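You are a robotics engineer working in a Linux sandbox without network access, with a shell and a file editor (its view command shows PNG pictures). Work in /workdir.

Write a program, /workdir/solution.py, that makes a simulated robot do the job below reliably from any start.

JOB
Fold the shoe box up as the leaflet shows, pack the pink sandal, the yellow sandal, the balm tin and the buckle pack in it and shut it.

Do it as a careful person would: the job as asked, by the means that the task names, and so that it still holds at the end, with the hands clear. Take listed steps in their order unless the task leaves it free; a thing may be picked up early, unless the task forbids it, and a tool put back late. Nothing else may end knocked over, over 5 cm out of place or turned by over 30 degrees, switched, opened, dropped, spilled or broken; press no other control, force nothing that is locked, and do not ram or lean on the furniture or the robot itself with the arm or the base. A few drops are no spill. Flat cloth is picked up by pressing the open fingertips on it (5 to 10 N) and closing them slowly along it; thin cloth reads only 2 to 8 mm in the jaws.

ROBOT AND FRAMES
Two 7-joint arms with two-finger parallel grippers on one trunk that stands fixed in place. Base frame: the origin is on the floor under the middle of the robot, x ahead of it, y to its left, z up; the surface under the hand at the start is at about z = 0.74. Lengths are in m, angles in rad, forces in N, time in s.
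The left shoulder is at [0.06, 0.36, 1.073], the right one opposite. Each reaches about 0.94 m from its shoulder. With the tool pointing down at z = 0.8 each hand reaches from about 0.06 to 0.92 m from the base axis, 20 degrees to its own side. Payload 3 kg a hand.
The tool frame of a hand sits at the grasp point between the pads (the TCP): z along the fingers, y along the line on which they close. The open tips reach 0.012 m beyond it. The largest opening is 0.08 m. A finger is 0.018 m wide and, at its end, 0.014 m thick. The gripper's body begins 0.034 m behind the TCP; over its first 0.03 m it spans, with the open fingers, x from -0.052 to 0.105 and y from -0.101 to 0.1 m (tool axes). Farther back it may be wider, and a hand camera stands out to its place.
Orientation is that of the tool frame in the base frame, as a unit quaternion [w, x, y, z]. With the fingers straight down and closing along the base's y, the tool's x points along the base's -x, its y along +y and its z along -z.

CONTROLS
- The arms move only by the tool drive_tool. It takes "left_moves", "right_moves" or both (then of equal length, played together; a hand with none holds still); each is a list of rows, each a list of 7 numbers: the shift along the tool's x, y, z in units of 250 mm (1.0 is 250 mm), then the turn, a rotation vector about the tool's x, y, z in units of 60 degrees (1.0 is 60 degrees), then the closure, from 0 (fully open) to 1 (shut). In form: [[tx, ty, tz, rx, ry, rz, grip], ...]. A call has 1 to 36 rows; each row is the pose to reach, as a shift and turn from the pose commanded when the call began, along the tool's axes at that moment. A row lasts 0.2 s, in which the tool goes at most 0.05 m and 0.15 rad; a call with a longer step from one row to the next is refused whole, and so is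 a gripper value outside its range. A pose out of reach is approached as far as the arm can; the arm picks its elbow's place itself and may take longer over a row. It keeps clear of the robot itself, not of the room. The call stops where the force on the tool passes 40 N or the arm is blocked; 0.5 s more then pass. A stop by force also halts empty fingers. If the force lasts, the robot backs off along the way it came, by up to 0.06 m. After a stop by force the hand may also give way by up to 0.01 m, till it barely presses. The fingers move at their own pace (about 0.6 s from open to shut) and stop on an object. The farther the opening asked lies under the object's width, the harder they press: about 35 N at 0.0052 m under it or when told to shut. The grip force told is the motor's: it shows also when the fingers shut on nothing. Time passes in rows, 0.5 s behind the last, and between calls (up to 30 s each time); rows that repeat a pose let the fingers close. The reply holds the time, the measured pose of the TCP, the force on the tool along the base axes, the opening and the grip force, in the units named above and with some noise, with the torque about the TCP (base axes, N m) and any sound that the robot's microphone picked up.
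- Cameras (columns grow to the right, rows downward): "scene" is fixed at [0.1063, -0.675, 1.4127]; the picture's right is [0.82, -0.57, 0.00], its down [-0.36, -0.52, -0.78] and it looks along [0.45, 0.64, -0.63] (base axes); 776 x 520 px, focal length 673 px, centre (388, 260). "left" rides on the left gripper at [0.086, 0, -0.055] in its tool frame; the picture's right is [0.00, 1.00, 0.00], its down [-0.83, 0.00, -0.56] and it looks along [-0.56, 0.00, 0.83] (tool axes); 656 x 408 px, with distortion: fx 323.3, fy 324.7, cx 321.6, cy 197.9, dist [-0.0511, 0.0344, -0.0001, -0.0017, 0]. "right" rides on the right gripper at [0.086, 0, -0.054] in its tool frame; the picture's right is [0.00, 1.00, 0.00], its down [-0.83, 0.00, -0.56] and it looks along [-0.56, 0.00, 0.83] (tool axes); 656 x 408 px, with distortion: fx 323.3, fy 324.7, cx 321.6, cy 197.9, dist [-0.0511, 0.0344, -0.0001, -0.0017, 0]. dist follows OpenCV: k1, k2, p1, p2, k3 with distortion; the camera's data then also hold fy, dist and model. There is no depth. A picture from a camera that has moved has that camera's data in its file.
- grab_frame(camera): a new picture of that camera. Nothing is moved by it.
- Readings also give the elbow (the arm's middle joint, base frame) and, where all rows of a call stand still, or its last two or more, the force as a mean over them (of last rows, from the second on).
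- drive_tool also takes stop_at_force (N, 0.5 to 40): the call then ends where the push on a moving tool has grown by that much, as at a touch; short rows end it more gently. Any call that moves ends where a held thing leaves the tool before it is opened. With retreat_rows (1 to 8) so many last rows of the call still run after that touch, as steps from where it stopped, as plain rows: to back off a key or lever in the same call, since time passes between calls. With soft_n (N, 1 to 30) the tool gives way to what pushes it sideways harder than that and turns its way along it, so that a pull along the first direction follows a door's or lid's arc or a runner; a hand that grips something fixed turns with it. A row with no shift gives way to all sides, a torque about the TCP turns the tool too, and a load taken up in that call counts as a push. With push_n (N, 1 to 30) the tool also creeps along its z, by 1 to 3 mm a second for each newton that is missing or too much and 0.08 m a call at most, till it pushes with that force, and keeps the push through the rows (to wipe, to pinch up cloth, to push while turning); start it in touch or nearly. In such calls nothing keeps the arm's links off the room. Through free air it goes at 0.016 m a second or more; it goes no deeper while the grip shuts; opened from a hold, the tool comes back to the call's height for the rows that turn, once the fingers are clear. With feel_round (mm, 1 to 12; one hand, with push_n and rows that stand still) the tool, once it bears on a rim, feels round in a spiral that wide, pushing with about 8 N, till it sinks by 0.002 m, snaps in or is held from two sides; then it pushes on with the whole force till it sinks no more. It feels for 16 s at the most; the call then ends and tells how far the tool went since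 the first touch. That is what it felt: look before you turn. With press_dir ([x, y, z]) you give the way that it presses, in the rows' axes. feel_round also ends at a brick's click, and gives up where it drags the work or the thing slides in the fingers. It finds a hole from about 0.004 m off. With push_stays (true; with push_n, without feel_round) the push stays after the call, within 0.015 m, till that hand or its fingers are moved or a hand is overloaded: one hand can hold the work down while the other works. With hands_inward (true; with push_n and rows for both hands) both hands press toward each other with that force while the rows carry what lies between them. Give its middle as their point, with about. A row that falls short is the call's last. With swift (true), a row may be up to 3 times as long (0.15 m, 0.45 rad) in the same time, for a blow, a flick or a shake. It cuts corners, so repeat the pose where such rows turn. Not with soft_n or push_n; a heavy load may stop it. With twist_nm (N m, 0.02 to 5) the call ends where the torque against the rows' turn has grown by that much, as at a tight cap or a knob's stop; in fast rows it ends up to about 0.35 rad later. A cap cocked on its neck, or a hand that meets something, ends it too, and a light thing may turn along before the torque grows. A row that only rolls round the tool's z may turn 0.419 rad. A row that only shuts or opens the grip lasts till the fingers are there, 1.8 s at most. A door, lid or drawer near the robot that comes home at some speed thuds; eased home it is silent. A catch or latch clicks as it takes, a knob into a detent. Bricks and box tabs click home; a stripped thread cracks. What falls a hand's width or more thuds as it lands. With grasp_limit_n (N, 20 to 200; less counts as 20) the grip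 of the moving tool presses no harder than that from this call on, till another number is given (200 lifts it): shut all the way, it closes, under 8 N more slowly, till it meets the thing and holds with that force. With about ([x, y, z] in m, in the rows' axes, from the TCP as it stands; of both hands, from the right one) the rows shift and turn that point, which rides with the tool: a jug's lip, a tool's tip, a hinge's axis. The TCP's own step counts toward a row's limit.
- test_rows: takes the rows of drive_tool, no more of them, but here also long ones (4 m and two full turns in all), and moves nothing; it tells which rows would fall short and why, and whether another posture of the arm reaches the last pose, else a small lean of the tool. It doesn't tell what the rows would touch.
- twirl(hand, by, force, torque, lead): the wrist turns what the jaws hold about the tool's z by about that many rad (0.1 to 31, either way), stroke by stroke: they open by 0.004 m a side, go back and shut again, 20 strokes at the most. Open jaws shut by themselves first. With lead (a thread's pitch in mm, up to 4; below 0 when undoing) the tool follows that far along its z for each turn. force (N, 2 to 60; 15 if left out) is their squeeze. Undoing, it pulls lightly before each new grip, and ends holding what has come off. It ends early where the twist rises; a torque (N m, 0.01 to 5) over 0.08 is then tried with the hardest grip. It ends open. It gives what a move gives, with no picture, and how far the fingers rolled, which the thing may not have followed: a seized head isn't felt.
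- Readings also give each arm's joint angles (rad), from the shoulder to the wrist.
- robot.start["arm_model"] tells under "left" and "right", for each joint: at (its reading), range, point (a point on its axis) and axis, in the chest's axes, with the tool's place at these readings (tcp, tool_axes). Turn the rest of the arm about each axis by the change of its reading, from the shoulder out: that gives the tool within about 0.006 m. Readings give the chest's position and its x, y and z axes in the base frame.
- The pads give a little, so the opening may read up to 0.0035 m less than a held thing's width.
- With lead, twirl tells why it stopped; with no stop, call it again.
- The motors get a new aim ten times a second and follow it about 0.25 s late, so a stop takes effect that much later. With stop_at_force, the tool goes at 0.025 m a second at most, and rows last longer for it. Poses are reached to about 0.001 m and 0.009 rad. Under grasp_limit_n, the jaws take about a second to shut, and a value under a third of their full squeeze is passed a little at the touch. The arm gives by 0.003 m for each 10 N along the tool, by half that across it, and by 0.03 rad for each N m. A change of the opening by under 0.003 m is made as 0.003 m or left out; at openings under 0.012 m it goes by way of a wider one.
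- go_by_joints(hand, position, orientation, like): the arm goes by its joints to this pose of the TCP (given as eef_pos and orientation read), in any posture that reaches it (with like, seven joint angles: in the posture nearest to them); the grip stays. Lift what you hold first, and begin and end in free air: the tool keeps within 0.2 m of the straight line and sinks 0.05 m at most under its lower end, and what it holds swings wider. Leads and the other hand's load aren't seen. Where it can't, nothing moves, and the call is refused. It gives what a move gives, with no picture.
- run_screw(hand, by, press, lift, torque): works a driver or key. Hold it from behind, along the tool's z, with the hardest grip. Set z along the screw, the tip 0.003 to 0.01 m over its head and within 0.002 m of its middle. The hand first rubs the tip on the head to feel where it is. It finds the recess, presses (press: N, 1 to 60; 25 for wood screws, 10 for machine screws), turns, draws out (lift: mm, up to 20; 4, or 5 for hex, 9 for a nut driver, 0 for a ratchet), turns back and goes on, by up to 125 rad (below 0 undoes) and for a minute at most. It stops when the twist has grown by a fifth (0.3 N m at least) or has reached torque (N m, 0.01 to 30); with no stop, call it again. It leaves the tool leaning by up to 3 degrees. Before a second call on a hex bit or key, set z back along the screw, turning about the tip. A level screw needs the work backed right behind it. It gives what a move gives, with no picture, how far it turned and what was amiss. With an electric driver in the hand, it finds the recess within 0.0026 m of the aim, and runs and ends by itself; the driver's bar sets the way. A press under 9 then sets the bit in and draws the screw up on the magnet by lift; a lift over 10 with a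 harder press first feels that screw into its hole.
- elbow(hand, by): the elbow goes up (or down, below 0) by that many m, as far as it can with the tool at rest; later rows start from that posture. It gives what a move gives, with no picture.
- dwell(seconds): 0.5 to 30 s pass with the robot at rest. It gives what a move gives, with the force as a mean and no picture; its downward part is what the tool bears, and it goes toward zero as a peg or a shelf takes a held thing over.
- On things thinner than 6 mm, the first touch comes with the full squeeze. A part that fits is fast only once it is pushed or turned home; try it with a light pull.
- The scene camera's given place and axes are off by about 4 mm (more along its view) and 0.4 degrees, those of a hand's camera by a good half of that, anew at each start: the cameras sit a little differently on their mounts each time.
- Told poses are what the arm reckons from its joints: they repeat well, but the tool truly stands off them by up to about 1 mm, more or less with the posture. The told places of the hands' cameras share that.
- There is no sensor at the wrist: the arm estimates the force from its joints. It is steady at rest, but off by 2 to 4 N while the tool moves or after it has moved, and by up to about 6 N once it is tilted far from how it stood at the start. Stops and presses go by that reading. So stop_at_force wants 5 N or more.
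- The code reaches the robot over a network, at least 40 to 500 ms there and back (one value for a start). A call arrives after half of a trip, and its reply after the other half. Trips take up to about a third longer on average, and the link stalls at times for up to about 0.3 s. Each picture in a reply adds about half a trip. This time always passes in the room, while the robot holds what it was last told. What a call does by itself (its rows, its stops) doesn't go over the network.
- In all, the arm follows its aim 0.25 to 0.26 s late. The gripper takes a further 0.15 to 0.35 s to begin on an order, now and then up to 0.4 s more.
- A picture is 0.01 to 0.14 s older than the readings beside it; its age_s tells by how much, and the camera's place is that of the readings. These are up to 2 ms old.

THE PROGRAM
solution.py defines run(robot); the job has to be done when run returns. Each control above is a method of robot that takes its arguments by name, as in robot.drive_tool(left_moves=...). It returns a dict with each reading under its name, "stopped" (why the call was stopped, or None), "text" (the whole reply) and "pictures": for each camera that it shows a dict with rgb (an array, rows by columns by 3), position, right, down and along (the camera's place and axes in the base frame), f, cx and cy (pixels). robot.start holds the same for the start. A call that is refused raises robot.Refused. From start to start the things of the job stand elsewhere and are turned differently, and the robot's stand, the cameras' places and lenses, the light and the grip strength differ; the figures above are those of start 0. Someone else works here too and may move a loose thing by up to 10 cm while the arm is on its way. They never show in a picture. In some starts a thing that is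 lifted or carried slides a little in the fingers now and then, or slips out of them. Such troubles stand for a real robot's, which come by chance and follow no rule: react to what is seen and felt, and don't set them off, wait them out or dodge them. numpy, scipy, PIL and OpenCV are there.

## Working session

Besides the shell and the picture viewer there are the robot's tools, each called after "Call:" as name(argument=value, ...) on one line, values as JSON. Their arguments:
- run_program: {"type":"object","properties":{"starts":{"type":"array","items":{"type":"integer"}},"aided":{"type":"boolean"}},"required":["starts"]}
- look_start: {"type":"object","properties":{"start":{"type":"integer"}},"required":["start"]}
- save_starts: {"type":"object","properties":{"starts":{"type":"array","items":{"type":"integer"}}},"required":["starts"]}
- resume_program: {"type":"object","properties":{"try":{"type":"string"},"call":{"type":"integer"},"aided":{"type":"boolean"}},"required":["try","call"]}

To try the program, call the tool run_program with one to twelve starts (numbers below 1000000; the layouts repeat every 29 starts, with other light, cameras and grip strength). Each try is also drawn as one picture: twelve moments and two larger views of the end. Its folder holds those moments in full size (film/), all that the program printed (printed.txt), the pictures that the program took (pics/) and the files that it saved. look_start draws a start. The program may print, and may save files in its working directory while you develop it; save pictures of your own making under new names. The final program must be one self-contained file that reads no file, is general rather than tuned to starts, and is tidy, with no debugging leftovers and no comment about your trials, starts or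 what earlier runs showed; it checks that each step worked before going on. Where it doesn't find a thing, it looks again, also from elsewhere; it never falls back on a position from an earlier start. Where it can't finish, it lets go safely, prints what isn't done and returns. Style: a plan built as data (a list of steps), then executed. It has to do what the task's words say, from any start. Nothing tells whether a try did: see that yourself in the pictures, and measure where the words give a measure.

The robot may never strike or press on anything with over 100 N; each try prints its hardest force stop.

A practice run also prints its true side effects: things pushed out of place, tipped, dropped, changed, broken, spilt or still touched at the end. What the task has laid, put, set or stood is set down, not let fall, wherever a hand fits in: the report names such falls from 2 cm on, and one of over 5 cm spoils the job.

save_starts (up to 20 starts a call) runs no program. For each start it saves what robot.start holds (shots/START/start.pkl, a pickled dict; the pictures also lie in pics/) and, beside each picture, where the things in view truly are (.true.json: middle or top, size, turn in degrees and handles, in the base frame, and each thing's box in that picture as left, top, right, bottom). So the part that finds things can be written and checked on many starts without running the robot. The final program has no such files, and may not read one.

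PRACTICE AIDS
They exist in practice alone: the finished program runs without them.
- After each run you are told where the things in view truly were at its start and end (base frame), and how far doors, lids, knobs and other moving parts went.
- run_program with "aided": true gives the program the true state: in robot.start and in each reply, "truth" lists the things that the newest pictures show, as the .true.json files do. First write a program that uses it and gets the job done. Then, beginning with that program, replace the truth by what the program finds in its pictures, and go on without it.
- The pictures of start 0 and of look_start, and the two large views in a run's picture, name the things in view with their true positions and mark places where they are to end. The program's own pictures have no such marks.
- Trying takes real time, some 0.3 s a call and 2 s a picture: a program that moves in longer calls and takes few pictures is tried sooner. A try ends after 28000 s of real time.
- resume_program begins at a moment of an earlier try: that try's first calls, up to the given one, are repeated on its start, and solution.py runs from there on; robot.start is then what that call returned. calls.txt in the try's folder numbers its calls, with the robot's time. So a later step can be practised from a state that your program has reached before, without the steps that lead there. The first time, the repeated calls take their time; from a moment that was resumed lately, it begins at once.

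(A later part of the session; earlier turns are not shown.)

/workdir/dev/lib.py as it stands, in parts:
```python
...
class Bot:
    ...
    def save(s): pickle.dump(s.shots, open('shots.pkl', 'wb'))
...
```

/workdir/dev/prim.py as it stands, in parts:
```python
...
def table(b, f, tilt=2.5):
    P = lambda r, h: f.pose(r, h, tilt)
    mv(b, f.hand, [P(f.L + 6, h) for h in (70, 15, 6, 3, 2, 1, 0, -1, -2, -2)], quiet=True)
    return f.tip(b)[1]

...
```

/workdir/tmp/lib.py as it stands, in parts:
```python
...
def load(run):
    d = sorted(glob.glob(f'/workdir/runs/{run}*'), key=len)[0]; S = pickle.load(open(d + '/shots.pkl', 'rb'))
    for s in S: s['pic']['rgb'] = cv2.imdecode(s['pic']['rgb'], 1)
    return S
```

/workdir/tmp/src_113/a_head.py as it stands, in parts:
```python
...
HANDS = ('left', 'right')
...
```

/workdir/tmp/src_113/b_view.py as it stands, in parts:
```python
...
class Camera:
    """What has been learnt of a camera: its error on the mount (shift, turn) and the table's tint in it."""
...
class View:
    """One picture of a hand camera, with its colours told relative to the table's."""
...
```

```bash
cd /workdir && cat src/b_view.py && cat src/f_job.py
```

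```text
# ---------------------------------------------------------------------------------------------------- pictures

class Chart:
    """A square grid laid over a part of the room's ground plan."""

    def __init__(self, x0, x1, y0, y1, cell):
        self.corner, self.cell = vec(x0, y0), cell
        self.points = np.dstack(np.meshgrid(np.arange(x0, x1, cell), np.arange(y0, y1, cell)))
        self.shape = self.points.shape[:2]

    @classmethod
    def around(cls, centre, radius, cell):
        return cls(centre[0] - radius, centre[0] + radius, centre[1] - radius, centre[1] + radius, cell)

    def cells(self, points):
        return ((np.asarray(points)[..., :2] - self.corner) / self.cell).astype(np.float32)

    def paint(self, polygons, margin=0):
        mask = np.zeros(self.shape, np.uint8)
        for polygon in polygons:
            cv2.fillPoly(mask, [np.round(self.cells(polygon) * 16).astype(np.int32)], 1, shift=4)
        return self.distance(mask) <= margin if margin else mask > 0

    def distance(self, mask):
        """How far each cell lies from the mask."""
        return cv2.distanceTransform((mask == 0).astype(np.uint8), cv2.DIST_L2, 5).clip(max=max(self.shape)) * self.cell

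    def read(self, layer, points):
        return sample(layer, self.cells(points))


def sample(image, pixels):
    """The image's values at an array of (column, row); zero outside it."""
    flat = pixels.reshape(-1, pixels.shape[-2], 2).astype(np.float32)
    values = cv2.remap(np.asarray(image, np.float32), flat, None, cv2.INTER_LINEAR)
    return values.reshape(pixels.shape[:-1] + image.shape[2:])


@dataclass
class Camera:
    """What has been learnt of a camera: its error on the mount (shift, turn) and the table's tint in it."""
    mount: np.ndarray
    tint: np.ndarray = None


class View:
    """One picture of a hand camera, with its colours told relative to the table's."""

    def __init__(self, camera, picture):
        self.camera = camera
        self.told_place = np.array(picture['position']) * 1000 - TABLE_HEIGHT * Z
        self.told_axes = np.array([picture['right'], picture['down'], picture['along']])
        self.focus = vec(picture['f'], picture['fy'])
        self.centre = vec(picture['cx'], picture['cy'])
        self.distortion = picture['dist']
        rgb = cv2.GaussianBlur(picture['rgb'].astype(np.float32), (0, 0), 0.8)
        self.light = np.log(rgb.mean(2) + 4)
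        self.green_over_red = rgb[..., 1] - rgb[..., 0]
        tint = np.log((rgb[..., [0, 2]] + 4) / (rgb[..., [1]] + 4))
        if camera.tint is None:
            warm = (tint[..., 0] > -0.1) & (tint[..., 0] - tint[..., 1] > 0.15) & (rgb[..., 1] > 60)
            camera.tint = np.median(tint[warm], axis=0)
        red, blue = np.moveaxis(tint - camera.tint, 2, 0)
        self.teal = red < -0.35
        self.table = (np.hypot(red, blue) < 0.09) & (blue < 0.06) & (rgb[..., 1] > 25)
        white = np.clip(blue / 0.16, -0.5, 1) * (red > -0.17) * (red < 0.2) * (rgb[..., 1] > 20)
        ground = (self.table | self.teal).astype(np.float32) + 1e-3
        ground_light = cv2.blur(self.light * ground, (151, 151)) / cv2.blur(ground, (151, 151))
        self.colours = {
            'pink': np.clip(np.minimum(red / 0.25, blue / 0.15), 0, 1),
            'yellow': np.clip((-blue - 0.2 - 1.5 * np.maximum(red, 0)) / 0.3, 0, 1),
            'white': white,
            'cream': (np.clip((self.light - ground_light) / 0.3, -0.3, 1) - white) * (np.abs(red) < 0.2) * (blue > -0.2),
        }

    def frame(self):
        shift, turn = np.split(self.camera.mount, 2)
        return self.told_place + shift @ self.told_axes, turn_about(turn, 1) @ self.told_axes

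    def project(self, points):
        """Pixels of points in the room; points that are out of sight go far off the picture."""
        place, axes = self.frame()
        local = (points - place) @ axes.T
        x, y = np.moveaxis(local[..., :2] / np.maximum(local[..., 2:], 1), -1, 0)
        k1, k2, p1, p2, k3 = self.distortion
        r2 = np.minimum(x * x + y * y, 2.5)
        radial = 1 + r2 * (k1 + r2 * (k2 + r2 * k3))
        bent = np.stack([x * radial + 2 * p1 * x * y + p2 * (r2 + 2 * x * x),
                         y * radial + 2 * p2 * x * y + p1 * (r2 + 2 * y * y)], -1)
        return np.where((r2 < 2.5)[..., None], bent * self.focus + self.centre, -1000)

    def charted(self, layer, chart, height=0):
        """A layer of the picture, laid out on the chart as if all it shows lay at this height."""
        return sample(layer, self.project(np.dstack([chart.points, np.full(chart.shape, height)])))

    def shadow(self, points, height=0):
        """The places at this height that lie in line with the points and the camera."""
        place = self.frame()[0]
        stretch = (place[2] - height) / np.maximum(place[2] - points[..., 2:], 15)
        return place[:2] + (points[..., :2] - place[:2]) * stretch


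# ---------------------------------------------------------------------------------------------------- the job's state

LOOKOUT = {'left': Pose(vec(0, 160, 150), ACROSS['left']), 'right': Pose(vec(0, -280, 150), ACROSS['right'])}
SURVEY_ROUNDS = [[(410, 260, 390, 25), (500, 300, 340, 0)], [(450, 150, 420, 15), (560, 380, 380, 10)],
                 [(380, 380, 340, 20), (660, 240, 350, 0)]]


def check(condition, complaint):
    if not condition:
        raise Trouble(complaint)


@dataclass(frozen=True)
class Hold:
    """How one hand keeps the blank in place while the other folds: by pressing on it or by gripping its front wall."""
    hand: str
    pose: Pose
    grips: bool = False
    crowded: bool = False   # the folding arm, too, has to turn its elbow out of the way


ON_FLOOR = Hold('right', Pose(vec(0, -48, 18), rx(16) @ ACROSS['right'], 70))
BETWEEN_SIDES = Hold('right', Pose(vec(0, -62, 18), rx(20) @ DOWN, 0))
ON_LID = Hold('right', Pose(vec(0, -195, 18), rx(8) @ ACROSS['right'], 70))
ON_LID_ROOT = Hold('left', Pose(vec(0, -149, 18.4), rx(-20) @ ACROSS['left'], 70))
ON_INNER_WALL = Hold('left', Pose(vec(0, 167, 18), rx(-14) @ ACROSS['left'], 70))
BY_FRONT_WALL = Hold('left', Pose(vec(0, 78, 30), DOWN, 40), grips=True)


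class Job:
    """The robot and all that it knows of the scene."""

    def __init__(self, robot):
        self.robot, self.arms = robot, Arms(robot)
        self.cameras = {hand: Camera(np.zeros(6)) for hand in HANDS}
        self.box = self.table = self.work_pose = None
        self.things = {}        # the pose of each thing that lies on the table
        self.attempts = dict.fromkeys(SHAPES, 0)    # how often packing each thing has been begun
        self.locked = set()     # the creases that the tabs hold fast
        self.carried = None     # the thing in the jaws, the hand that holds it, and the pose in which it took it
        self.holding = None     # the hold last taken on the blank
        self.surveys = 0
        self.outcomes = [{}]    # what the creases worked on since the last look may have come to

    def view(self, hand):
        return View(self.cameras[hand], self.robot.grab_frame(camera=hand)['pictures'][hand])

    def angle(self, name):
        return self.box.angles[name]

    def safe_height(self):
        """The height at which the fingers pass over the whole box."""
        return max(110, self.box.top() + 40) if self.box else 300

    def carrying_way(self, goal):
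        """A level way round the leaflet to over the goal; the thing clears the walls even if it tips in the jaws."""
        name, hand, _ = self.carried
        start, end = (pose.at_height(58 + 0.6 * SHAPES[name].size[0]).opened(0) for pose in (self.arms.aim[hand], goal))
        turn = wrist_yaw(hand, end) - wrist_yaw(hand, start)
        near, far = sorted((start.place, end.place), key=lambda place: place[0])
        aside = (far - near) * (-0.5, 0.5, 0)
        ways = [[replace(start.toward(end, share).shifted(*detour * sin(180 * share) * aside), turn=rz(share * turn) @ start.turn)
                 for share in np.linspace(0, 1, 9)] for detour in (0, 0.4, 0.8, 1.2)]
        return max(ways, key=lambda way: min(25, *(ROOM.read(self.table.room, hand_rim(hand, pose)).min() for pose in way)))

    def attempt(self, hand, path, **options):
        return self.arms.attempt({hand: [pose.within(self.box.pose) for pose in path]}, **options)

    def go(self, hand, path, **options):
        """Drives a hand along poses given in the box frame."""
        self.arms.drive({hand: [pose.within(self.box.pose) for pose in path]}, **options)

    def work(self, hand, path, **options):
        """As go, for strokes against the holding hand; a jolt stops both hands, and both then take up their work again."""
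        if self.arms.force(self.holding.hand)[2] < 10:
            self.press()
        for _ in range(2):
            if not self.attempt(hand, path, **options):
                return
            self.press()
            reached = seen_from(self.box.pose, self.arms.aim[hand].place)
            path = path[np.argmin([np.linalg.norm(pose.place - reached) for pose in path]):]
        self.go(hand, path, **options)

    def go_both(self, left, right, tolerated=None, **options):
        paths = {hand: [pose.within(self.box.pose) for pose in path] for hand, path in zip(HANDS, (left, right))}
        failure = self.arms.attempt(paths, **options)
        check(failure in (None, tolerated), failure)

    def travel(self, **goals):
        height = self.safe_height()
        self.arms.travel({hand: goal.within(self.box.pose) for hand, goal in goals.items()}, height)

    def lookout(self, hand):
        pose = LOOKOUT[hand].at_height(max(LOOKOUT[hand].place[2], self.safe_height()))
        return replace(pose, place=seen_from(self.box.pose, within_reach(hand, pose.within(self.box.pose)).place))

    def survey_views(self):
        """Pictures of the whole table from high up, from other places at each call."""
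        views = []
        for x, y, z, lean in SURVEY_ROUNDS[self.surveys % len(SURVEY_ROUNDS)]:
            self.arms.travel({hand: Pose(vec(x, side * y, z), ry(lean) @ DOWN) for hand, side in zip(HANDS, (1, -1))}, 340)
            views += [self.view(hand) for hand in HANDS]
        self.surveys += 1
        return views

    def find_things(self, views, names):
        """Notes where the views show the named things; returns the names of those not seen."""
        poses = {name: spot(name, views, ROOM) for name in names}
        self.things |= {name: pose for name, pose in poses.items() if pose is not None}
        return [name for name, pose in poses.items() if pose is None]

    def expect(self, *outcomes):
        """Each outcome gives likely angles of the creases about to be worked on; the next look decides among them."""
        self.outcomes = outcomes

    def look(self, hands):
        """Brings the box's pose and angles up to date."""
        views = [self.view(hand) for hand in hands]
        fits = [track_box(views, Box(self.box.pose, self.box.angles | outcome), list(outcome), self.locked, self.table.leaflet_x)
                for outcome in self.outcomes]
        box, met, mismatch = min(fits, key=lambda fit: fit[2] - 1e-4 * len(fit[1]))
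        check(len(met) > 40 and mismatch < 0.2, 'the box is not seen as it should be')
        self.box, self.outcomes = box, [{}]
        return views

    def look_from_lookout(self, hand):
        self.travel(**{hand: self.lookout(hand)})
        return self.look([hand])

    def hold(self, hold):
        """Sends the other hand to its lookout, looks, and takes hold of the blank."""
        worker, = set(HANDS) - {hold.hand}
        self.arms.spread_elbow(hold.hand)
        (self.arms.spread_elbow if hold.crowded else self.arms.raise_elbow)(worker)
        self.travel(**{worker: self.lookout(worker), hold.hand: hold.pose.at_height(self.safe_height())})
        self.look([worker])
        self.holding = hold
        if hold.grips:
            self.go(hold.hand, [hold.pose.shifted(z=50), hold.pose, hold.pose.opened(0)])
            check(5 < self.arms.measured(hold.hand).gap < 14, 'the front wall is not in the jaws')
        else:
            self.go(hold.hand, [hold.pose.shifted(z=z) for z in (72, 17, 4, 1, 0, -1, -2, -3, -4)])
            self.press()

    def press(self):
        hand = self.holding.hand
        if not self.holding.grips:
            self.arms.drive({hand: [self.arms.aim[hand]] * 6}, push_n=22, push_stays=True)

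    def let_go(self, hold):
        if hold.grips:
            self.go(hold.hand, [hold.pose.opened(30)] * 3)
        self.arms.lift([hold.hand], 110)

    def put_back(self):
        """Returns the carried thing to its place; if it hangs heel down in the jaws, drawing it toe first lays it flat."""
        arms, (name, hand, taken) = self.arms, self.carried
        way, self.carried = self.carrying_way(taken), None
        arms.attempt({hand: way}, step=25)
        arms.attempt({hand: [arms.aim[hand].at_height(taken.place[2] - 1.5)]}, step=4, stop_at_force=7)
        hanging = arms.aim[hand].place[2] - taken.place[2]
        if hanging > 12:
            toward_toe = rz(self.things[name][2]) @ X
            arms.attempt({hand: [arms.aim[hand].shifted(*hanging * (0.8 * toward_toe - Z))]}, step=4, stop_at_force=20)

    def withdraw(self):
        """Puts back what is carried, opens the jaws and takes both hands straight up and aside."""
        arms = self.arms
        if self.carried:
            self.put_back()
        for hand in HANDS:
            gap = arms.measured(hand).gap
            if gap > 2 and arms.aim[hand].gap < gap - 2:
                arms.jaws(hand, min(WIDE, gap + 16), grasp_limit_n=FULL_GRIP)
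        for hand in 2 * sorted(HANDS, key=lambda hand: -arms.aim[hand].place[2]):
            arms.lift([hand], self.safe_height())
        for hand in HANDS:
            arms.raise_elbow(hand)
        if self.box:
            self.travel(**{hand: self.lookout(hand) for hand in HANDS})


# ---------------------------------------------------------------------------------------------------- getting ready

def survey(job):
    """Finds the blank, the things and the free part of the table, and calibrates the hand cameras on the blank."""
    views = job.survey_views()
    job.box = find_blank(views)
    check(job.box, 'the blank is not in sight')
    job.arms.travel({hand: LOOKOUT[hand].at_height(190).within(job.box.pose) for hand in HANDS}, 190)
    close = [job.view(hand) for hand in HANDS]
    job.box, _ = fit_edges(views + close, job.box, cameras=list(job.cameras.values()))
    check(all(len(fit_edges([view], job.box)[1]) > 150 for view in close), 'the blank has moved between the pictures')
    missing = [name for name in job.find_things(views, SHAPES) if name not in job.things]
    check(not missing, f'not found: {", ".join(missing)}')
    footprints = [SHAPES[name].footprint(pose) for name, pose in job.things.items()]
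    job.table = Table(views, job.box.polygons() + footprints)
    job.work_pose = job.table.work_pose(footprints, cramped_y=52)
```

```bash
cd /workdir && cat tmp/lib.py && cat tmp/multi.py && ls runs/113_start135 && ls shots | head -80
```

```text
import glob, pickle, cv2, numpy as np, sys
S = {}
exec(''.join(open(p).read() for p in sorted(glob.glob('/workdir/src/[a-y]_*.py'))).replace('@dataclass', '@dataclass'), globals())
np.set_printoptions(suppress=True, precision=1, linewidth=200)
def load(run):
    d = sorted(glob.glob(f'/workdir/runs/{run}*'), key=len)[0]; S = pickle.load(open(d + '/shots.pkl', 'rb'))
    for s in S: s['pic']['rgb'] = cv2.imdecode(s['pic']['rgb'], 1)
    return S
#!/usr/bin/env python3
# multi.py cols RUN:idx,idx ... -> tmp/a.png
import sys, glob, pickle, cv2, numpy as np
cols = int(sys.argv[1]); ims = []
for a in sys.argv[2:]:
    run, idx = a.split(':'); S = pickle.load(open(sorted(glob.glob(f'/workdir/runs/{run}*'), key=len)[0] + '/shots.pkl', 'rb'))
    for i in map(int, idx.split(',')):
        im = cv2.imdecode(S[i]['pic']['rgb'], 1)[:, :, ::-1].copy(); im = (255 * (im / 255) ** 0.75).astype(np.uint8)
        cv2.putText(im, f"{run[4:]} {i} {S[i]['cam']} @{S[i]['n']}", (5, 20), 0, 0.6, (0, 0, 255), 2); ims.append(im)
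while len(ims) % cols: ims.append(np.zeros_like(ims[0]))
cv2.imwrite('/workdir/tmp/a.png', np.vstack([np.hstack(ims[i:i + cols]) for i in range(0, len(ims), cols)]))
calls.txt
film
film.png
pics
printed.txt
solution.py
0
1
10
11
12
13
14
15
16
17
18
19
2
20
21
22
23
24
25
26
27
28
3
4
5
6
7
8
9
```

```bash
cd /workdir && python3 -c "
from PIL import Image
ims=[Image.open(f'runs/113_start{s}/pics/{n}.png').convert('RGB') for s in (135,137) for n in ('003_left','007_left')]
W,H=ims[0].size
o=Image.new('RGB',(2*W,2*H))
for i,im in enumerate(ims): o.paste(im,((i%2)*W,(i//2)*H))
o.save('tmp/a.png')
"; ls runs/113_start137/pics | head -20
```

```text
000_left.json
000_left.png
000_right.json
000_right.png
000_scene.json
000_scene.png
003_left.json
003_left.png
004_right.json
004_right.png
007_left.json
007_left.png
008_right.json
008_right.png
011_left.json
011_left.png
012_right.json
012_right.png
018_left.json
018_left.png
```

View /workdir/tmp/a.png

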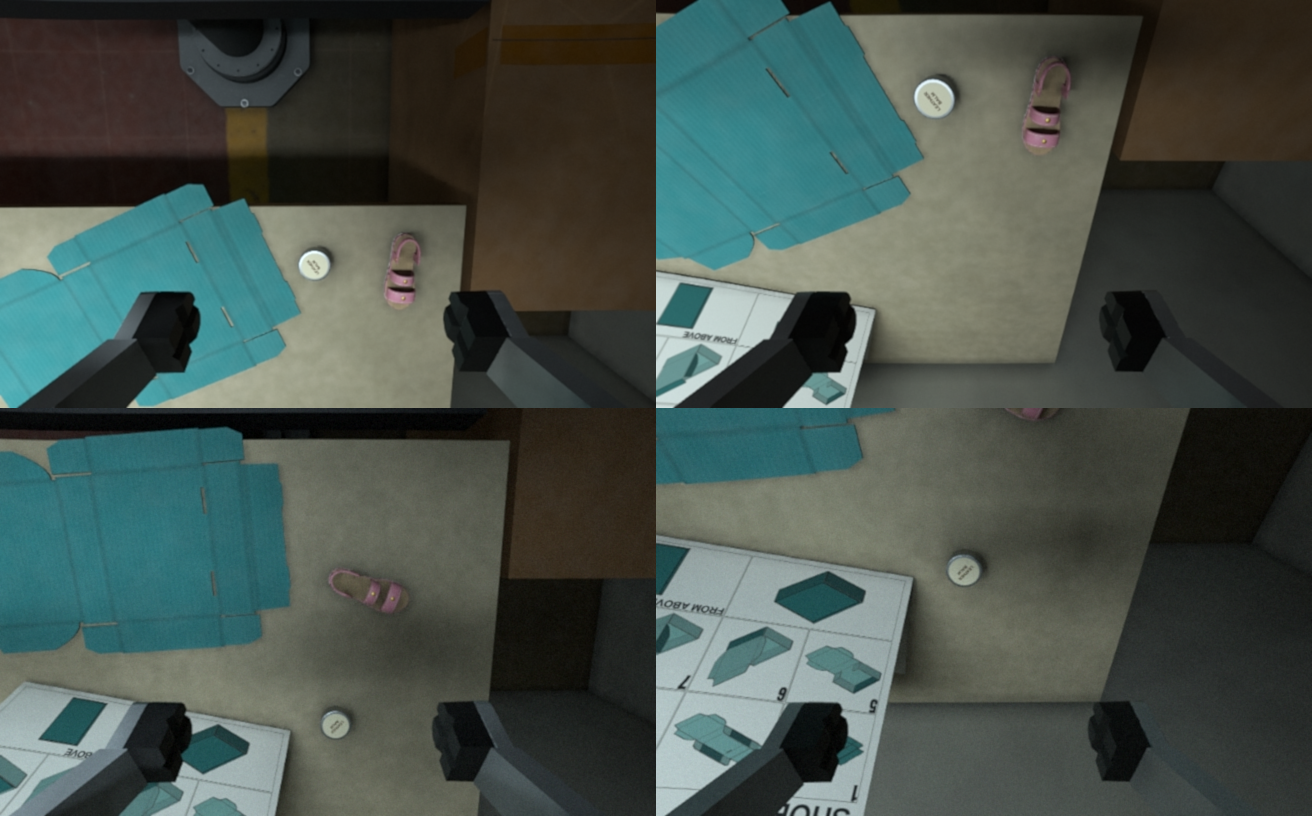

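```bash
cd /workdir && cat runs/113_start135/pics/003_left.json; cat > tmp/tint.py <<'E'
from lib import *
import json, os
from PIL import Image
def pic(path):
    d = json.load(open(path[:-4] + '.json')); d['rgb'] = np.array(Image.open(path).convert('RGB')); return d
np.set_printoptions(precision=3)
for run in sorted(glob.glob('/workdir/runs/113_start*') + glob.glob('/workdir/runs/106_start*')+ glob.glob('/workdir/runs/098_start*')):
    out = []
    for hand in HANDS:
        ps = sorted(glob.glob(f'{run}/pics/*_{hand}.png'))[1:3]
        cam = Camera(np.zeros(6))
        views = [View(cam, pic(p)) for p in ps]
        out.append((cam.tint, [round(float(v.table.mean()), 2) for v in views]))
    print(os.path.basename(run), out)
E
cd tmp && python3 tint.py; sed -n 1,235p ../src/c_box.py
```

```text
{"position": [0.3552, 0.2595, 1.2157], "right": [0.005, 1.0, 0.0051], "down": [0.9866, -0.0057, 0.1632], "along": [0.1633, 0.0041, -0.9866], "f": 323.3, "cx": 321.6, "cy": 197.9, "fy": 324.7, "dist": [-0.0511, 0.0344, -0.0001, -0.0017, 0], "model": "radial", "age_s": 0.102}098_start100 [(array([ 0.089, -0.188], dtype=float32), [0.19, 0.32]), (array([ 0.054, -0.171], dtype=float32), [0.25, 0.51])]
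098_start101 [(array([ 0.052, -0.201], dtype=float32), [0.27, 0.37]), (array([ 0.095, -0.219], dtype=float32), [0.32, 0.48])]
098_start102 [(array([ 0.151, -0.264], dtype=float32), [0.35, 0.32]), (array([ 0.165, -0.253], dtype=float32), [0.46, 0.49])]
098_start103 [(array([ 0.062, -0.204], dtype=float32), [0.31, 0.3]), (array([ 0.077, -0.2  ], dtype=float32), [0.39, 0.4])]
098_start104 [(array([ 0.13 , -0.227], dtype=float32), [0.33, 0.29]), (array([ 0.102, -0.237], dtype=float32), [0.43, 0.41])]
098_start105 [(array([ 0.095, -0.195], dtype=float32), [0.28, 0.34]), (array([ 0.044, -0.145], dtype=float32), [0.35, 0.43])]
098_start106 [(array([ 0.167, -0.239], dtype=float32), [0.18, 0.35]), (array([ 0.114, -0.212], dtype=float32), [0.21, 0.46])]
098_start107 [(array([ 0.119, -0.221], dtype=float32), [0.31, 0.36]), (array([ 0.129, -0.228], dtype=float32), [0.37, 0.46])]
098_start108 [(array([ 0.11, -0.24], dtype=float32), [0.36, 0.36]), (array([ 0.078, -0.215], dtype=float32), [0.42, 0.47])]
098_start109 [(array([ 0.084, -0.237], dtype=float32), [0.18, 0.32]), (array([ 0.091, -0.251], dtype=float32), [0.23, 0.51])]
098_start110 [(array([ 0.105, -0.205], dtype=float32), [0.29, 0.37]), (array([ 0.087, -0.194], dtype=float32), [0.35, 0.52])]
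098_start111 [(array([ 0.114, -0.236], dtype=float32), [0.36, 0.34]), (array([ 0.045, -0.186], dtype=float32), [0.44, 0.46])]
106_start119 [(array([ 0.065, -0.179], dtype=float32), [0.32, 0.3]), (array([ 0.045, -0.171], dtype=float32), [0.4, 0.45])]
106_start120 [(array([ 0.1  , -0.199], dtype=float32), [0.21, 0.41]), (array([ 0.109, -0.21 ], dtype=float32), [0.23, 0.45])]
106_start121 [(array([ 0.077, -0.227], dtype=float32), [0.33, 0.37]), (array([ 0.126, -0.223], dtype=float32), [0.41, 0.47])]
106_start122 [(array([ 0.05 , -0.161], dtype=float32), [0.25, 0.3]), (array([ 0.064, -0.163], dtype=float32), [0.31, 0.44])]
106_start123 [(array([ 0.049, -0.169], dtype=float32), [0.21, 0.37]), (array([ 0.033, -0.168], dtype=float32), [0.24, 0.51])]
106_start124 [(array([ 0.168, -0.223], dtype=float32), [0.37, 0.32]), (array([ 0.068, -0.145], dtype=float32), [0.45, 0.39])]
106_start125 [(array([ 0.073, -0.183], dtype=float32), [0.36, 0.25]), (array([ 0.073, -0.182], dtype=float32), [0.45, 0.37])]
106_start126 [(array([ 0.058, -0.212], dtype=float32), [0.23, 0.34]), (array([ 0.095, -0.242], dtype=float32), [0.28, 0.46])]
106_start127 [(array([ 0.09 , -0.201], dtype=float32), [0.33, 0.27]), (array([ 0.123, -0.222], dtype=float32), [0.42, 0.43])]
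106_start128 [(array([ 0.094, -0.19 ], dtype=float32), [0.38, 0.32]), (array([ 0.094, -0.193], dtype=float32), [0.42, 0.37])]
106_start129 [(array([ 0.116, -0.247], dtype=float32), [0.18, 0.33]), (array([ 0.132, -0.271], dtype=float32), [0.24, 0.52])]
106_start130 [(array([ 0.112, -0.212], dtype=float32), [0.27, 0.36]), (array([ 0.089, -0.209], dtype=float32), [0.32, 0.46])]
113_start131 [(array([ 0.11, -0.15], dtype=float32), [0.34, 0.29]), (array([ 0.079, -0.159], dtype=float32), [0.46, 0.48])]
113_start132 [(array([ 0.059, -0.199], dtype=float32), [0.32, 0.35]), (array([ 0.083, -0.19 ], dtype=float32), [0.39, 0.45])]
113_start133 [(array([ 0.088, -0.209], dtype=float32), [0.33, 0.29]), (array([ 0.053, -0.188], dtype=float32), [0.43, 0.4])]
113_start134 [(array([ 0.103, -0.203], dtype=float32), [0.28, 0.35]), (array([ 0.103, -0.205], dtype=float32), [0.35, 0.44])]
113_start135 [(array([ 0.183, -0.185], dtype=float32), [0.0, 0.0]), (array([ 0.093, -0.22 ], dtype=float32), [0.22, 0.46])]
113_start136 [(array([ 0.082, -0.216], dtype=float32), [0.31, 0.36]), (array([ 0.092, -0.219], dtype=float32), [0.37, 0.46])]
113_start137 [(array([ 0.102, -0.119], dtype=float32), [0.0, 0.0]), (array([ 0.098, -0.202], dtype=float32), [0.42, 0.43])]
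113_start138 [(array([ 0.097, -0.211], dtype=float32), [0.19, 0.33]), (array([ 0.145, -0.228], dtype=float32), [0.23, 0.51])]
113_start139 [(array([ 0.076, -0.142], dtype=float32), [0.3, 0.36]), (array([ 0.068, -0.13 ], dtype=float32), [0.35, 0.51])]
113_start140 [(array([ 0.079, -0.164], dtype=float32), [0.34, 0.29]), (array([ 0.076, -0.193], dtype=float32), [0.44, 0.46])]
113_start141 [(array([ 0.098, -0.194], dtype=float32), [0.29, 0.31]), (array([ 0.075, -0.153], dtype=float32), [0.36, 0.47])]
113_start142 [(array([ 0.11, -0.23], dtype=float32), [0.32, 0.42]), (array([ 0.089, -0.214], dtype=float32), [0.33, 0.41])]


# ---------------------------------------------------------------------------------------------------- the box

HALF_CARD = 1.5
FAR, NEAR = 1, -1


@dataclass
class Panel:
    """A piece of the blank, in the flat blank's (u, v)."""
    parent: str
    outward: np.ndarray     # from its crease toward its free edge
    crease: float           # the crease's distance from the box's middle
    outline: np.ndarray
    cuts: list              # the outline's sides that are cut edges


def blank_panels():
    def mirrored(half):
        return half + [(-u, v) for u, v in reversed(half)]

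    panels = {
        'floor': Panel(None, Z, 0, rectangle(-106.5, 106.5, -81.5, 81.5), []),
        'front wall': Panel('floor', Y, 81.5, rectangle(-107.4, 107.4, 81.5, 130.5), [1, 3]),
        'wall top': Panel('front wall', Y, 130.5, rectangle(-104, 104, 130.5, 137.3), []),
        'inner wall': Panel('wall top', Y, 137.3, vec(*mirrored(
            [(104, 137.3), (101, 185), (77, 185), (75, 188), (43, 188), (41, 185)])), [0, 1, 3, 5, 7, 9, 10]),
        'back wall': Panel('floor', -Y, 81.5, rectangle(-106, 106, -130.7, -81.5), [1, 3]),
        'lid': Panel('back wall', -Y, 130.7, rectangle(-102, 102, -283.7, -130.7), []),
        'flap': Panel('lid', -Y, 283.7, vec(*mirrored([(97.3, -283.7), (85.7, -324.4)])), [0, 1, 2]),
    }
    for end, name in ((FAR, 'far'), (NEAR, 'near')):
        flip = vec(end, 1)
        panels[f'{name} side'] = Panel('floor', end * X, 106.5, flip * rectangle(106.5, 155.7, -78.5, 78.5), [1])
        panels[f'{name} front ear'] = Panel(f'{name} side', Y, 78.5, flip * vec(
            (110, 78.5), (153.7, 78.5), (153.7, 119), (143.3, 138.7), (110, 138.7)), [1, 2, 3])
        panels[f'{name} back ear'] = Panel(f'{name} side', -Y, 78.5, flip * vec(
            (110, -78.5), (153.7, -78.5), (153.7, -116), (143, -134.6), (110, -134.6)), [1, 2, 3])
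        panels[f'{name} wing'] = Panel('lid', end * X, 102, flip * vec(
            (102, -135.5), (109.5, -138), (119, -144), (130.5, -157.5), (143.2, -181), (143.2, -261), (102, -277.4)),
            [1, 2, 3, 4, 5])
    return panels


PANELS = blank_panels()


def edge_marks():
    """Points along the blank's cut edges and creases: panel, crease ('' at a cut), place, direction, outward normal."""
    marks = []

    def along_edge(panel, crease, a, b, outward):
        length = np.linalg.norm(b - a)
        for s in np.linspace(3, length - 3, max(2, int(length / 4))):
            marks.append((panel, crease, (*(a + s * (b - a) / length), HALF_CARD), (*(b - a) / length, 0), outward))

    for name, panel in PANELS.items():
        sense = np.sign(cv2.contourArea(panel.outline.astype(np.float32), oriented=True))
        for side in panel.cuts:
            a, b = np.roll(panel.outline, -side, axis=0)[:2]
            along_edge(name, '', a, b, sense * vec(b[1] - a[1], a[0] - b[0], 0) / np.linalg.norm(b - a))
        if panel.parent:
            a, b = panel.outline[np.abs(panel.outline @ panel.outward[:2] - panel.crease) < 0.1]
            for owner, outward in ((name, -panel.outward), (panel.parent, panel.outward)):
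                along_edge(owner, name, a + outward[:2], b + outward[:2], outward)
    return [np.array(column) for column in zip(*marks)]


MARK_PANEL, MARK_CREASE, MARK_PLACE, MARK_ALONG, MARK_OUT = edge_marks()
MARKS_OF = {name: np.flatnonzero(MARK_PANEL == name) for name in PANELS}


class Box:
    """Where the box stands and how far each of its creases is folded."""

    def __init__(self, pose, angles=None):
        self.pose = np.array(pose, float)
        self.angles = dict(angles or dict.fromkeys(PANELS, 0.0))

    def varied(self, names, values):
        """A copy with the pose and the named creases' angles taken from values."""
        return Box(values[:3], self.angles | dict(zip(names, values[3:])))

    def values(self, names):
        return np.r_[self.pose, [self.angles[name] for name in names]]

    def frames(self):
        """For each panel the turn and shift that take its flat coordinates into the room."""
        frames = {None: (rz(self.pose[2]), vec(*self.pose[:2], 0))}
        for name, panel in PANELS.items():
            turn, shift = frames[panel.parent]
            if self.angles[name]:
                fold = turn_about((panel.outward[1], -panel.outward[0], 0), self.angles[name])
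                pivot = panel.outward * panel.crease + HALF_CARD * Z
                turn, shift = turn @ fold, shift + turn @ (pivot - fold @ pivot)
            frames[name] = turn, shift
        del frames[None]
        return frames

    def polygons(self):
        return [PANELS[name].outline @ turn[:, :2].T + HALF_CARD * turn[:, 2] + shift
                for name, (turn, shift) in self.frames().items()]

    def top(self):
        return max(polygon[:, 2].max() for polygon in self.polygons())

    def marks(self, eye, offsets=0):
        """The edge marks in the room, each on that face of the card which looks toward the eye."""
        flat = MARK_PLACE + offsets
        points = np.empty_like(flat)
        for name, (turn, shift) in self.frames().items():
            facing = np.sign((eye - shift) @ turn[:, 2] - HALF_CARD)
            points[MARKS_OF[name]] = (flat[MARKS_OF[name]] + facing * HALF_CARD * Z) @ turn.T + shift
        return points

    def hides(self, eye, points):
        """Which of the points some panel hides from the eye."""
        hidden = np.zeros(len(points), bool)
        for name, (turn, shift) in self.frames().items():
            start, ends = (eye - shift) @ turn - HALF_CARD * Z, (points - shift) @ turn - HALF_CARD * Z
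            behind = np.flatnonzero(ends[:, 2] * np.sign(start[2]) < -0.5)
            crossings = ends[behind] + (start - ends[behind]) * (ends[behind, 2:] / (ends[behind, 2:] - start[2]))
            outline = PANELS[name].outline.astype(np.float32)
            hidden[behind] |= np.array([cv2.pointPolygonTest(outline, (u, v), True) > -2 for u, v, _ in crossings], bool)
        return hidden


class Silhouette:
    """Compares the card seen in some views with the outline that a guess of the box would have in them."""

    def __init__(self, views, chart, leaflet_x=np.inf):
        self.chart, self.layers = chart, []
        for view in views:
            eye = view.frame()[0]
            nearness = eye[2] ** 2 / (eye[2] ** 2 + ((chart.points - eye[:2]) ** 2).sum(2))
            teal = view.charted(view.teal, chart) * nearness * (chart.points[..., 0] < leaflet_x)
            table = view.charted(view.table, chart) * nearness
            self.layers.append((view, teal.sum(), table - teal))

    def mismatch(self, box):
        """The area in which guess and pictures disagree, as a share of the card that is seen."""
        polygons = box.polygons()
        wrong = sum(seen + layer[self.chart.paint([view.shadow(polygon) for polygon in polygons])].sum()
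                    for view, seen, layer in self.layers)
        return wrong / (1 + sum(seen for _, seen, _ in self.layers))

    def fit(self, box, names, step):
        def cost(values):
            return self.mismatch(box.varied(names, values)) if all(-55 < angle < 140 for angle in values[3:]) else np.inf

        values, _ = descend(cost, box.values(names), [step, step, step / 4] + [8] * len(names), int(np.log2(step)) + 1)
        return box.varied(names, values)

    def scan(self, box, name):
        """The best angle of one crease over its whole range; a tie goes to the angle expected."""
        guesses = [box.varied([name], [*box.pose, angle]) for angle in range(-40 if 'ear' in name else 0, 140, 5)]
        return min(guesses, key=lambda guess: self.mismatch(guess) + 2e-5 * abs(guess.angles[name] - box.angles[name]))


def find_edges(view, box, reach):
    """Where the card's colour ends, within reach (pixels) of each visible mark: marks, pixels and normals."""
    eye = view.frame()[0]
    points = box.marks(eye)
    pixels = view.project(points)
    along = view.project(box.marks(eye, MARK_ALONG)) - pixels
    normals = along[:, ::-1] * (1, -1) / (np.linalg.norm(along, axis=1, keepdims=True) + 1e-9)
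    spread = ((view.project(box.marks(eye, MARK_OUT)) - pixels) * normals).sum(1)
    normals *= np.sign(spread)[:, None]
    steps = np.arange(-reach - 2, reach + 2.1, 0.5)
    lines = pixels[:, None] + steps[:, None] * normals[:, None]
    colour, teal = sample(view.green_over_red, lines), sample(view.teal, lines)
    inside = sample(np.ones_like(view.light), lines).min(1) > 0.99
    drop = (colour[:, :-4] - colour[:, 4:]) / (np.abs(colour[:, :-4]) + 25)
    slope = (colour[:, :-4] - colour[:, 4:]) * (teal[:, :-4] > 0.5) * (drop > 0.2)
    best = (slope * np.exp(-0.5 * (steps[2:-2] / reach) ** 2))[:, 1:-1].argmax(1) + 1
    before, peak, after = (np.take_along_axis(colour[:, :-4] - colour[:, 4:], best[:, None] + k, 1)[:, 0] for k in (-1, 0, 1))
    offset = steps[2:-2][best] + 0.25 * np.clip((after - before) / np.maximum(2 * peak - before - after, 1e-3), -2, 2)
    found = inside & (slope[np.arange(len(best)), best] > 0) & (np.abs(spread) > 0.2)
    found &= np.isin(MARK_CREASE, [''] + [name for name, angle in box.angles.items() if angle > 45])
    found &= ~box.hides(eye, points) & ~box.hides(eye, box.marks(eye, -3 * MARK_OUT))
    return np.flatnonzero(found), (pixels + offset[:, None] * normals)[found], normals[found]


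def fit_edges(views, box, names=(), cameras=()):
    """Fits the pose, the named creases and the cameras' mounts to the card's cut edges; counts the marks met."""
    start = np.r_[box.values(names), *(camera.mount for camera in cameras)]
    prior = np.r_[box.values(names), np.zeros(6 * len(cameras))]
    doubt = np.r_[5, 5, 2, [4] * len(names), [0.7, 0.7, 0.7, 0.08, 0.08, 0.08] * len(cameras)]

    def adopt(values):
        for k, camera in enumerate(cameras):
            camera.mount = values[3 + len(names) + 6 * k:][:6].copy()
        return box.varied(names, values)

    def misses(values):
        guess = adopt(values)
        return [((view.project(guess.marks(view.frame()[0])[marks]) - pixels) * normals).sum(1)
                for view, (marks, pixels, normals) in zip(views, edges)]

    def residuals(values):
        miss = np.concatenate(misses(values))
        return np.r_[np.sign(miss) * softness * np.sqrt(np.log1p((miss / softness) ** 2)), (values - prior) / doubt]

    for reach, softness in ((10, 3.0), (5, 1.2), (3, 0.6)):
        edges = [find_edges(view, adopt(start), reach) for view in views]
        start = least_squares(residuals, start, x_scale=doubt, max_nfev=8).x
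    met = np.concatenate([marks[np.abs(miss) < 1.5] for (marks, _, _), miss in zip(edges, misses(start))])
    return adopt(start), met


def find_blank(views):
    """The flat blank, looked for all over the table; None if there is too little card in sight."""
    chart = Chart(100, 1000, -650, 650, 4)
    teal = np.max([view.charted(view.teal, chart) for view in views], axis=0) > 0.5
    count, labels, stats, _ = cv2.connectedComponentsWithStats(teal.astype(np.uint8))
    if count < 2 or stats[1:, cv2.CC_STAT_AREA].max() * chart.cell ** 2 < 70000:
        return None
    middle = chart.points[labels == 1 + stats[1:, cv2.CC_STAT_AREA].argmax()].mean(0)
    silhouette = Silhouette(views, chart)
    guesses = [Box((*placed((*middle, yaw), (0, 60)), yaw)) for yaw in range(-180, 180, 15)]
    fits = [silhouette.fit(guess, [], 8) for guess in sorted(guesses, key=silhouette.mismatch)[:4]]
    return fit_edges(views, min(fits, key=silhouette.mismatch))[0]


def track_box(views, box, moved, locked, leaflet_x):
    """Follows the box into new views; the creases named in moved may stand at any angle, those in locked stay."""
    silhouette = Silhouette(views, Chart.around(placed(box.pose, (0, -60)), 450, 3), leaflet_x)
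    box = silhouette.fit(box, [], 16)
    for _ in range(2 if moved else 0):
        for name in moved:
            box = silhouette.scan(box, name)
        box = silhouette.fit(box, moved, 4)
    box, met = fit_edges(views, box, [name for name in PANELS if (name in moved or box.angles[name]) and name not in locked])
    return box, met, silhouette.mismatch(box)
```

Call:
save_starts(starts=[1000,1001,1002,1003,1004,1005,1006,1007,1008,1009,1010,1011,1012,1013,1014,1015,1016,1017,1018,1019])

```text
shots/1000: start.pkl, pics/000_scene.true.json, pics/000_right.true.json, pics/000_left.true.json
shots/1001: start.pkl, pics/000_scene.true.json, pics/000_right.true.json, pics/000_left.true.json
shots/1002: start.pkl, pics/000_scene.true.json, pics/000_right.true.json, pics/000_left.true.json
shots/1003: start.pkl, pics/000_scene.true.json, pics/000_right.true.json, pics/000_left.true.json
shots/1004: start.pkl, pics/000_scene.true.json, pics/000_right.true.json, pics/000_left.true.json
shots/1005: start.pkl, pics/000_scene.true.json, pics/000_right.true.json, pics/000_left.true.json
shots/1006: start.pkl, pics/000_scene.true.json, pics/000_right.true.json, pics/000_left.true.json
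shots/1007: start.pkl, pics/000_scene.true.json, pics/000_right.true.json, pics/000_left.true.json
shots/1008: start.pkl, pics/000_scene.true.json, pics/000_right.true.json, pics/000_left.true.json
shots/1009: start.pkl, pics/000_scene.true.json, pics/000_right.true.json, pics/000_left.true.json
shots/1010: start.pkl, pics/000_scene.true.json, pics/000_right.true.json, pics/000_left.true.json
shots/1011: start.pkl, pics/000_scene.true.json, pics/000_right.true.json, pics/000_left.true.json
shots/1012: start.pkl, pics/000_scene.true.json, pics/000_right.true.json, pics/000_left.true.json
shots/1013: start.pkl, pics/000_scene.true.json, pics/000_right.true.json, pics/000_left.true.json
shots/1014: start.pkl, pics/000_scene.true.json, pics/000_right.true.json, pics/000_left.true.json
shots/1015: start.pkl, pics/000_scene.true.json, pics/000_right.true.json, pics/000_left.true.json
shots/1016: start.pkl, pics/000_scene.true.json, pics/000_right.true.json, pics/000_left.true.json
shots/1017: start.pkl, pics/000_scene.true.json, pics/000_right.true.json, pics/000_left.true.json
shots/1018: start.pkl, pics/000_scene.true.json, pics/000_right.true.json, pics/000_left.true.json
shots/1019: start.pkl, pics/000_scene.true.json, pics/000_right.true.json, pics/000_left.true.json
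```

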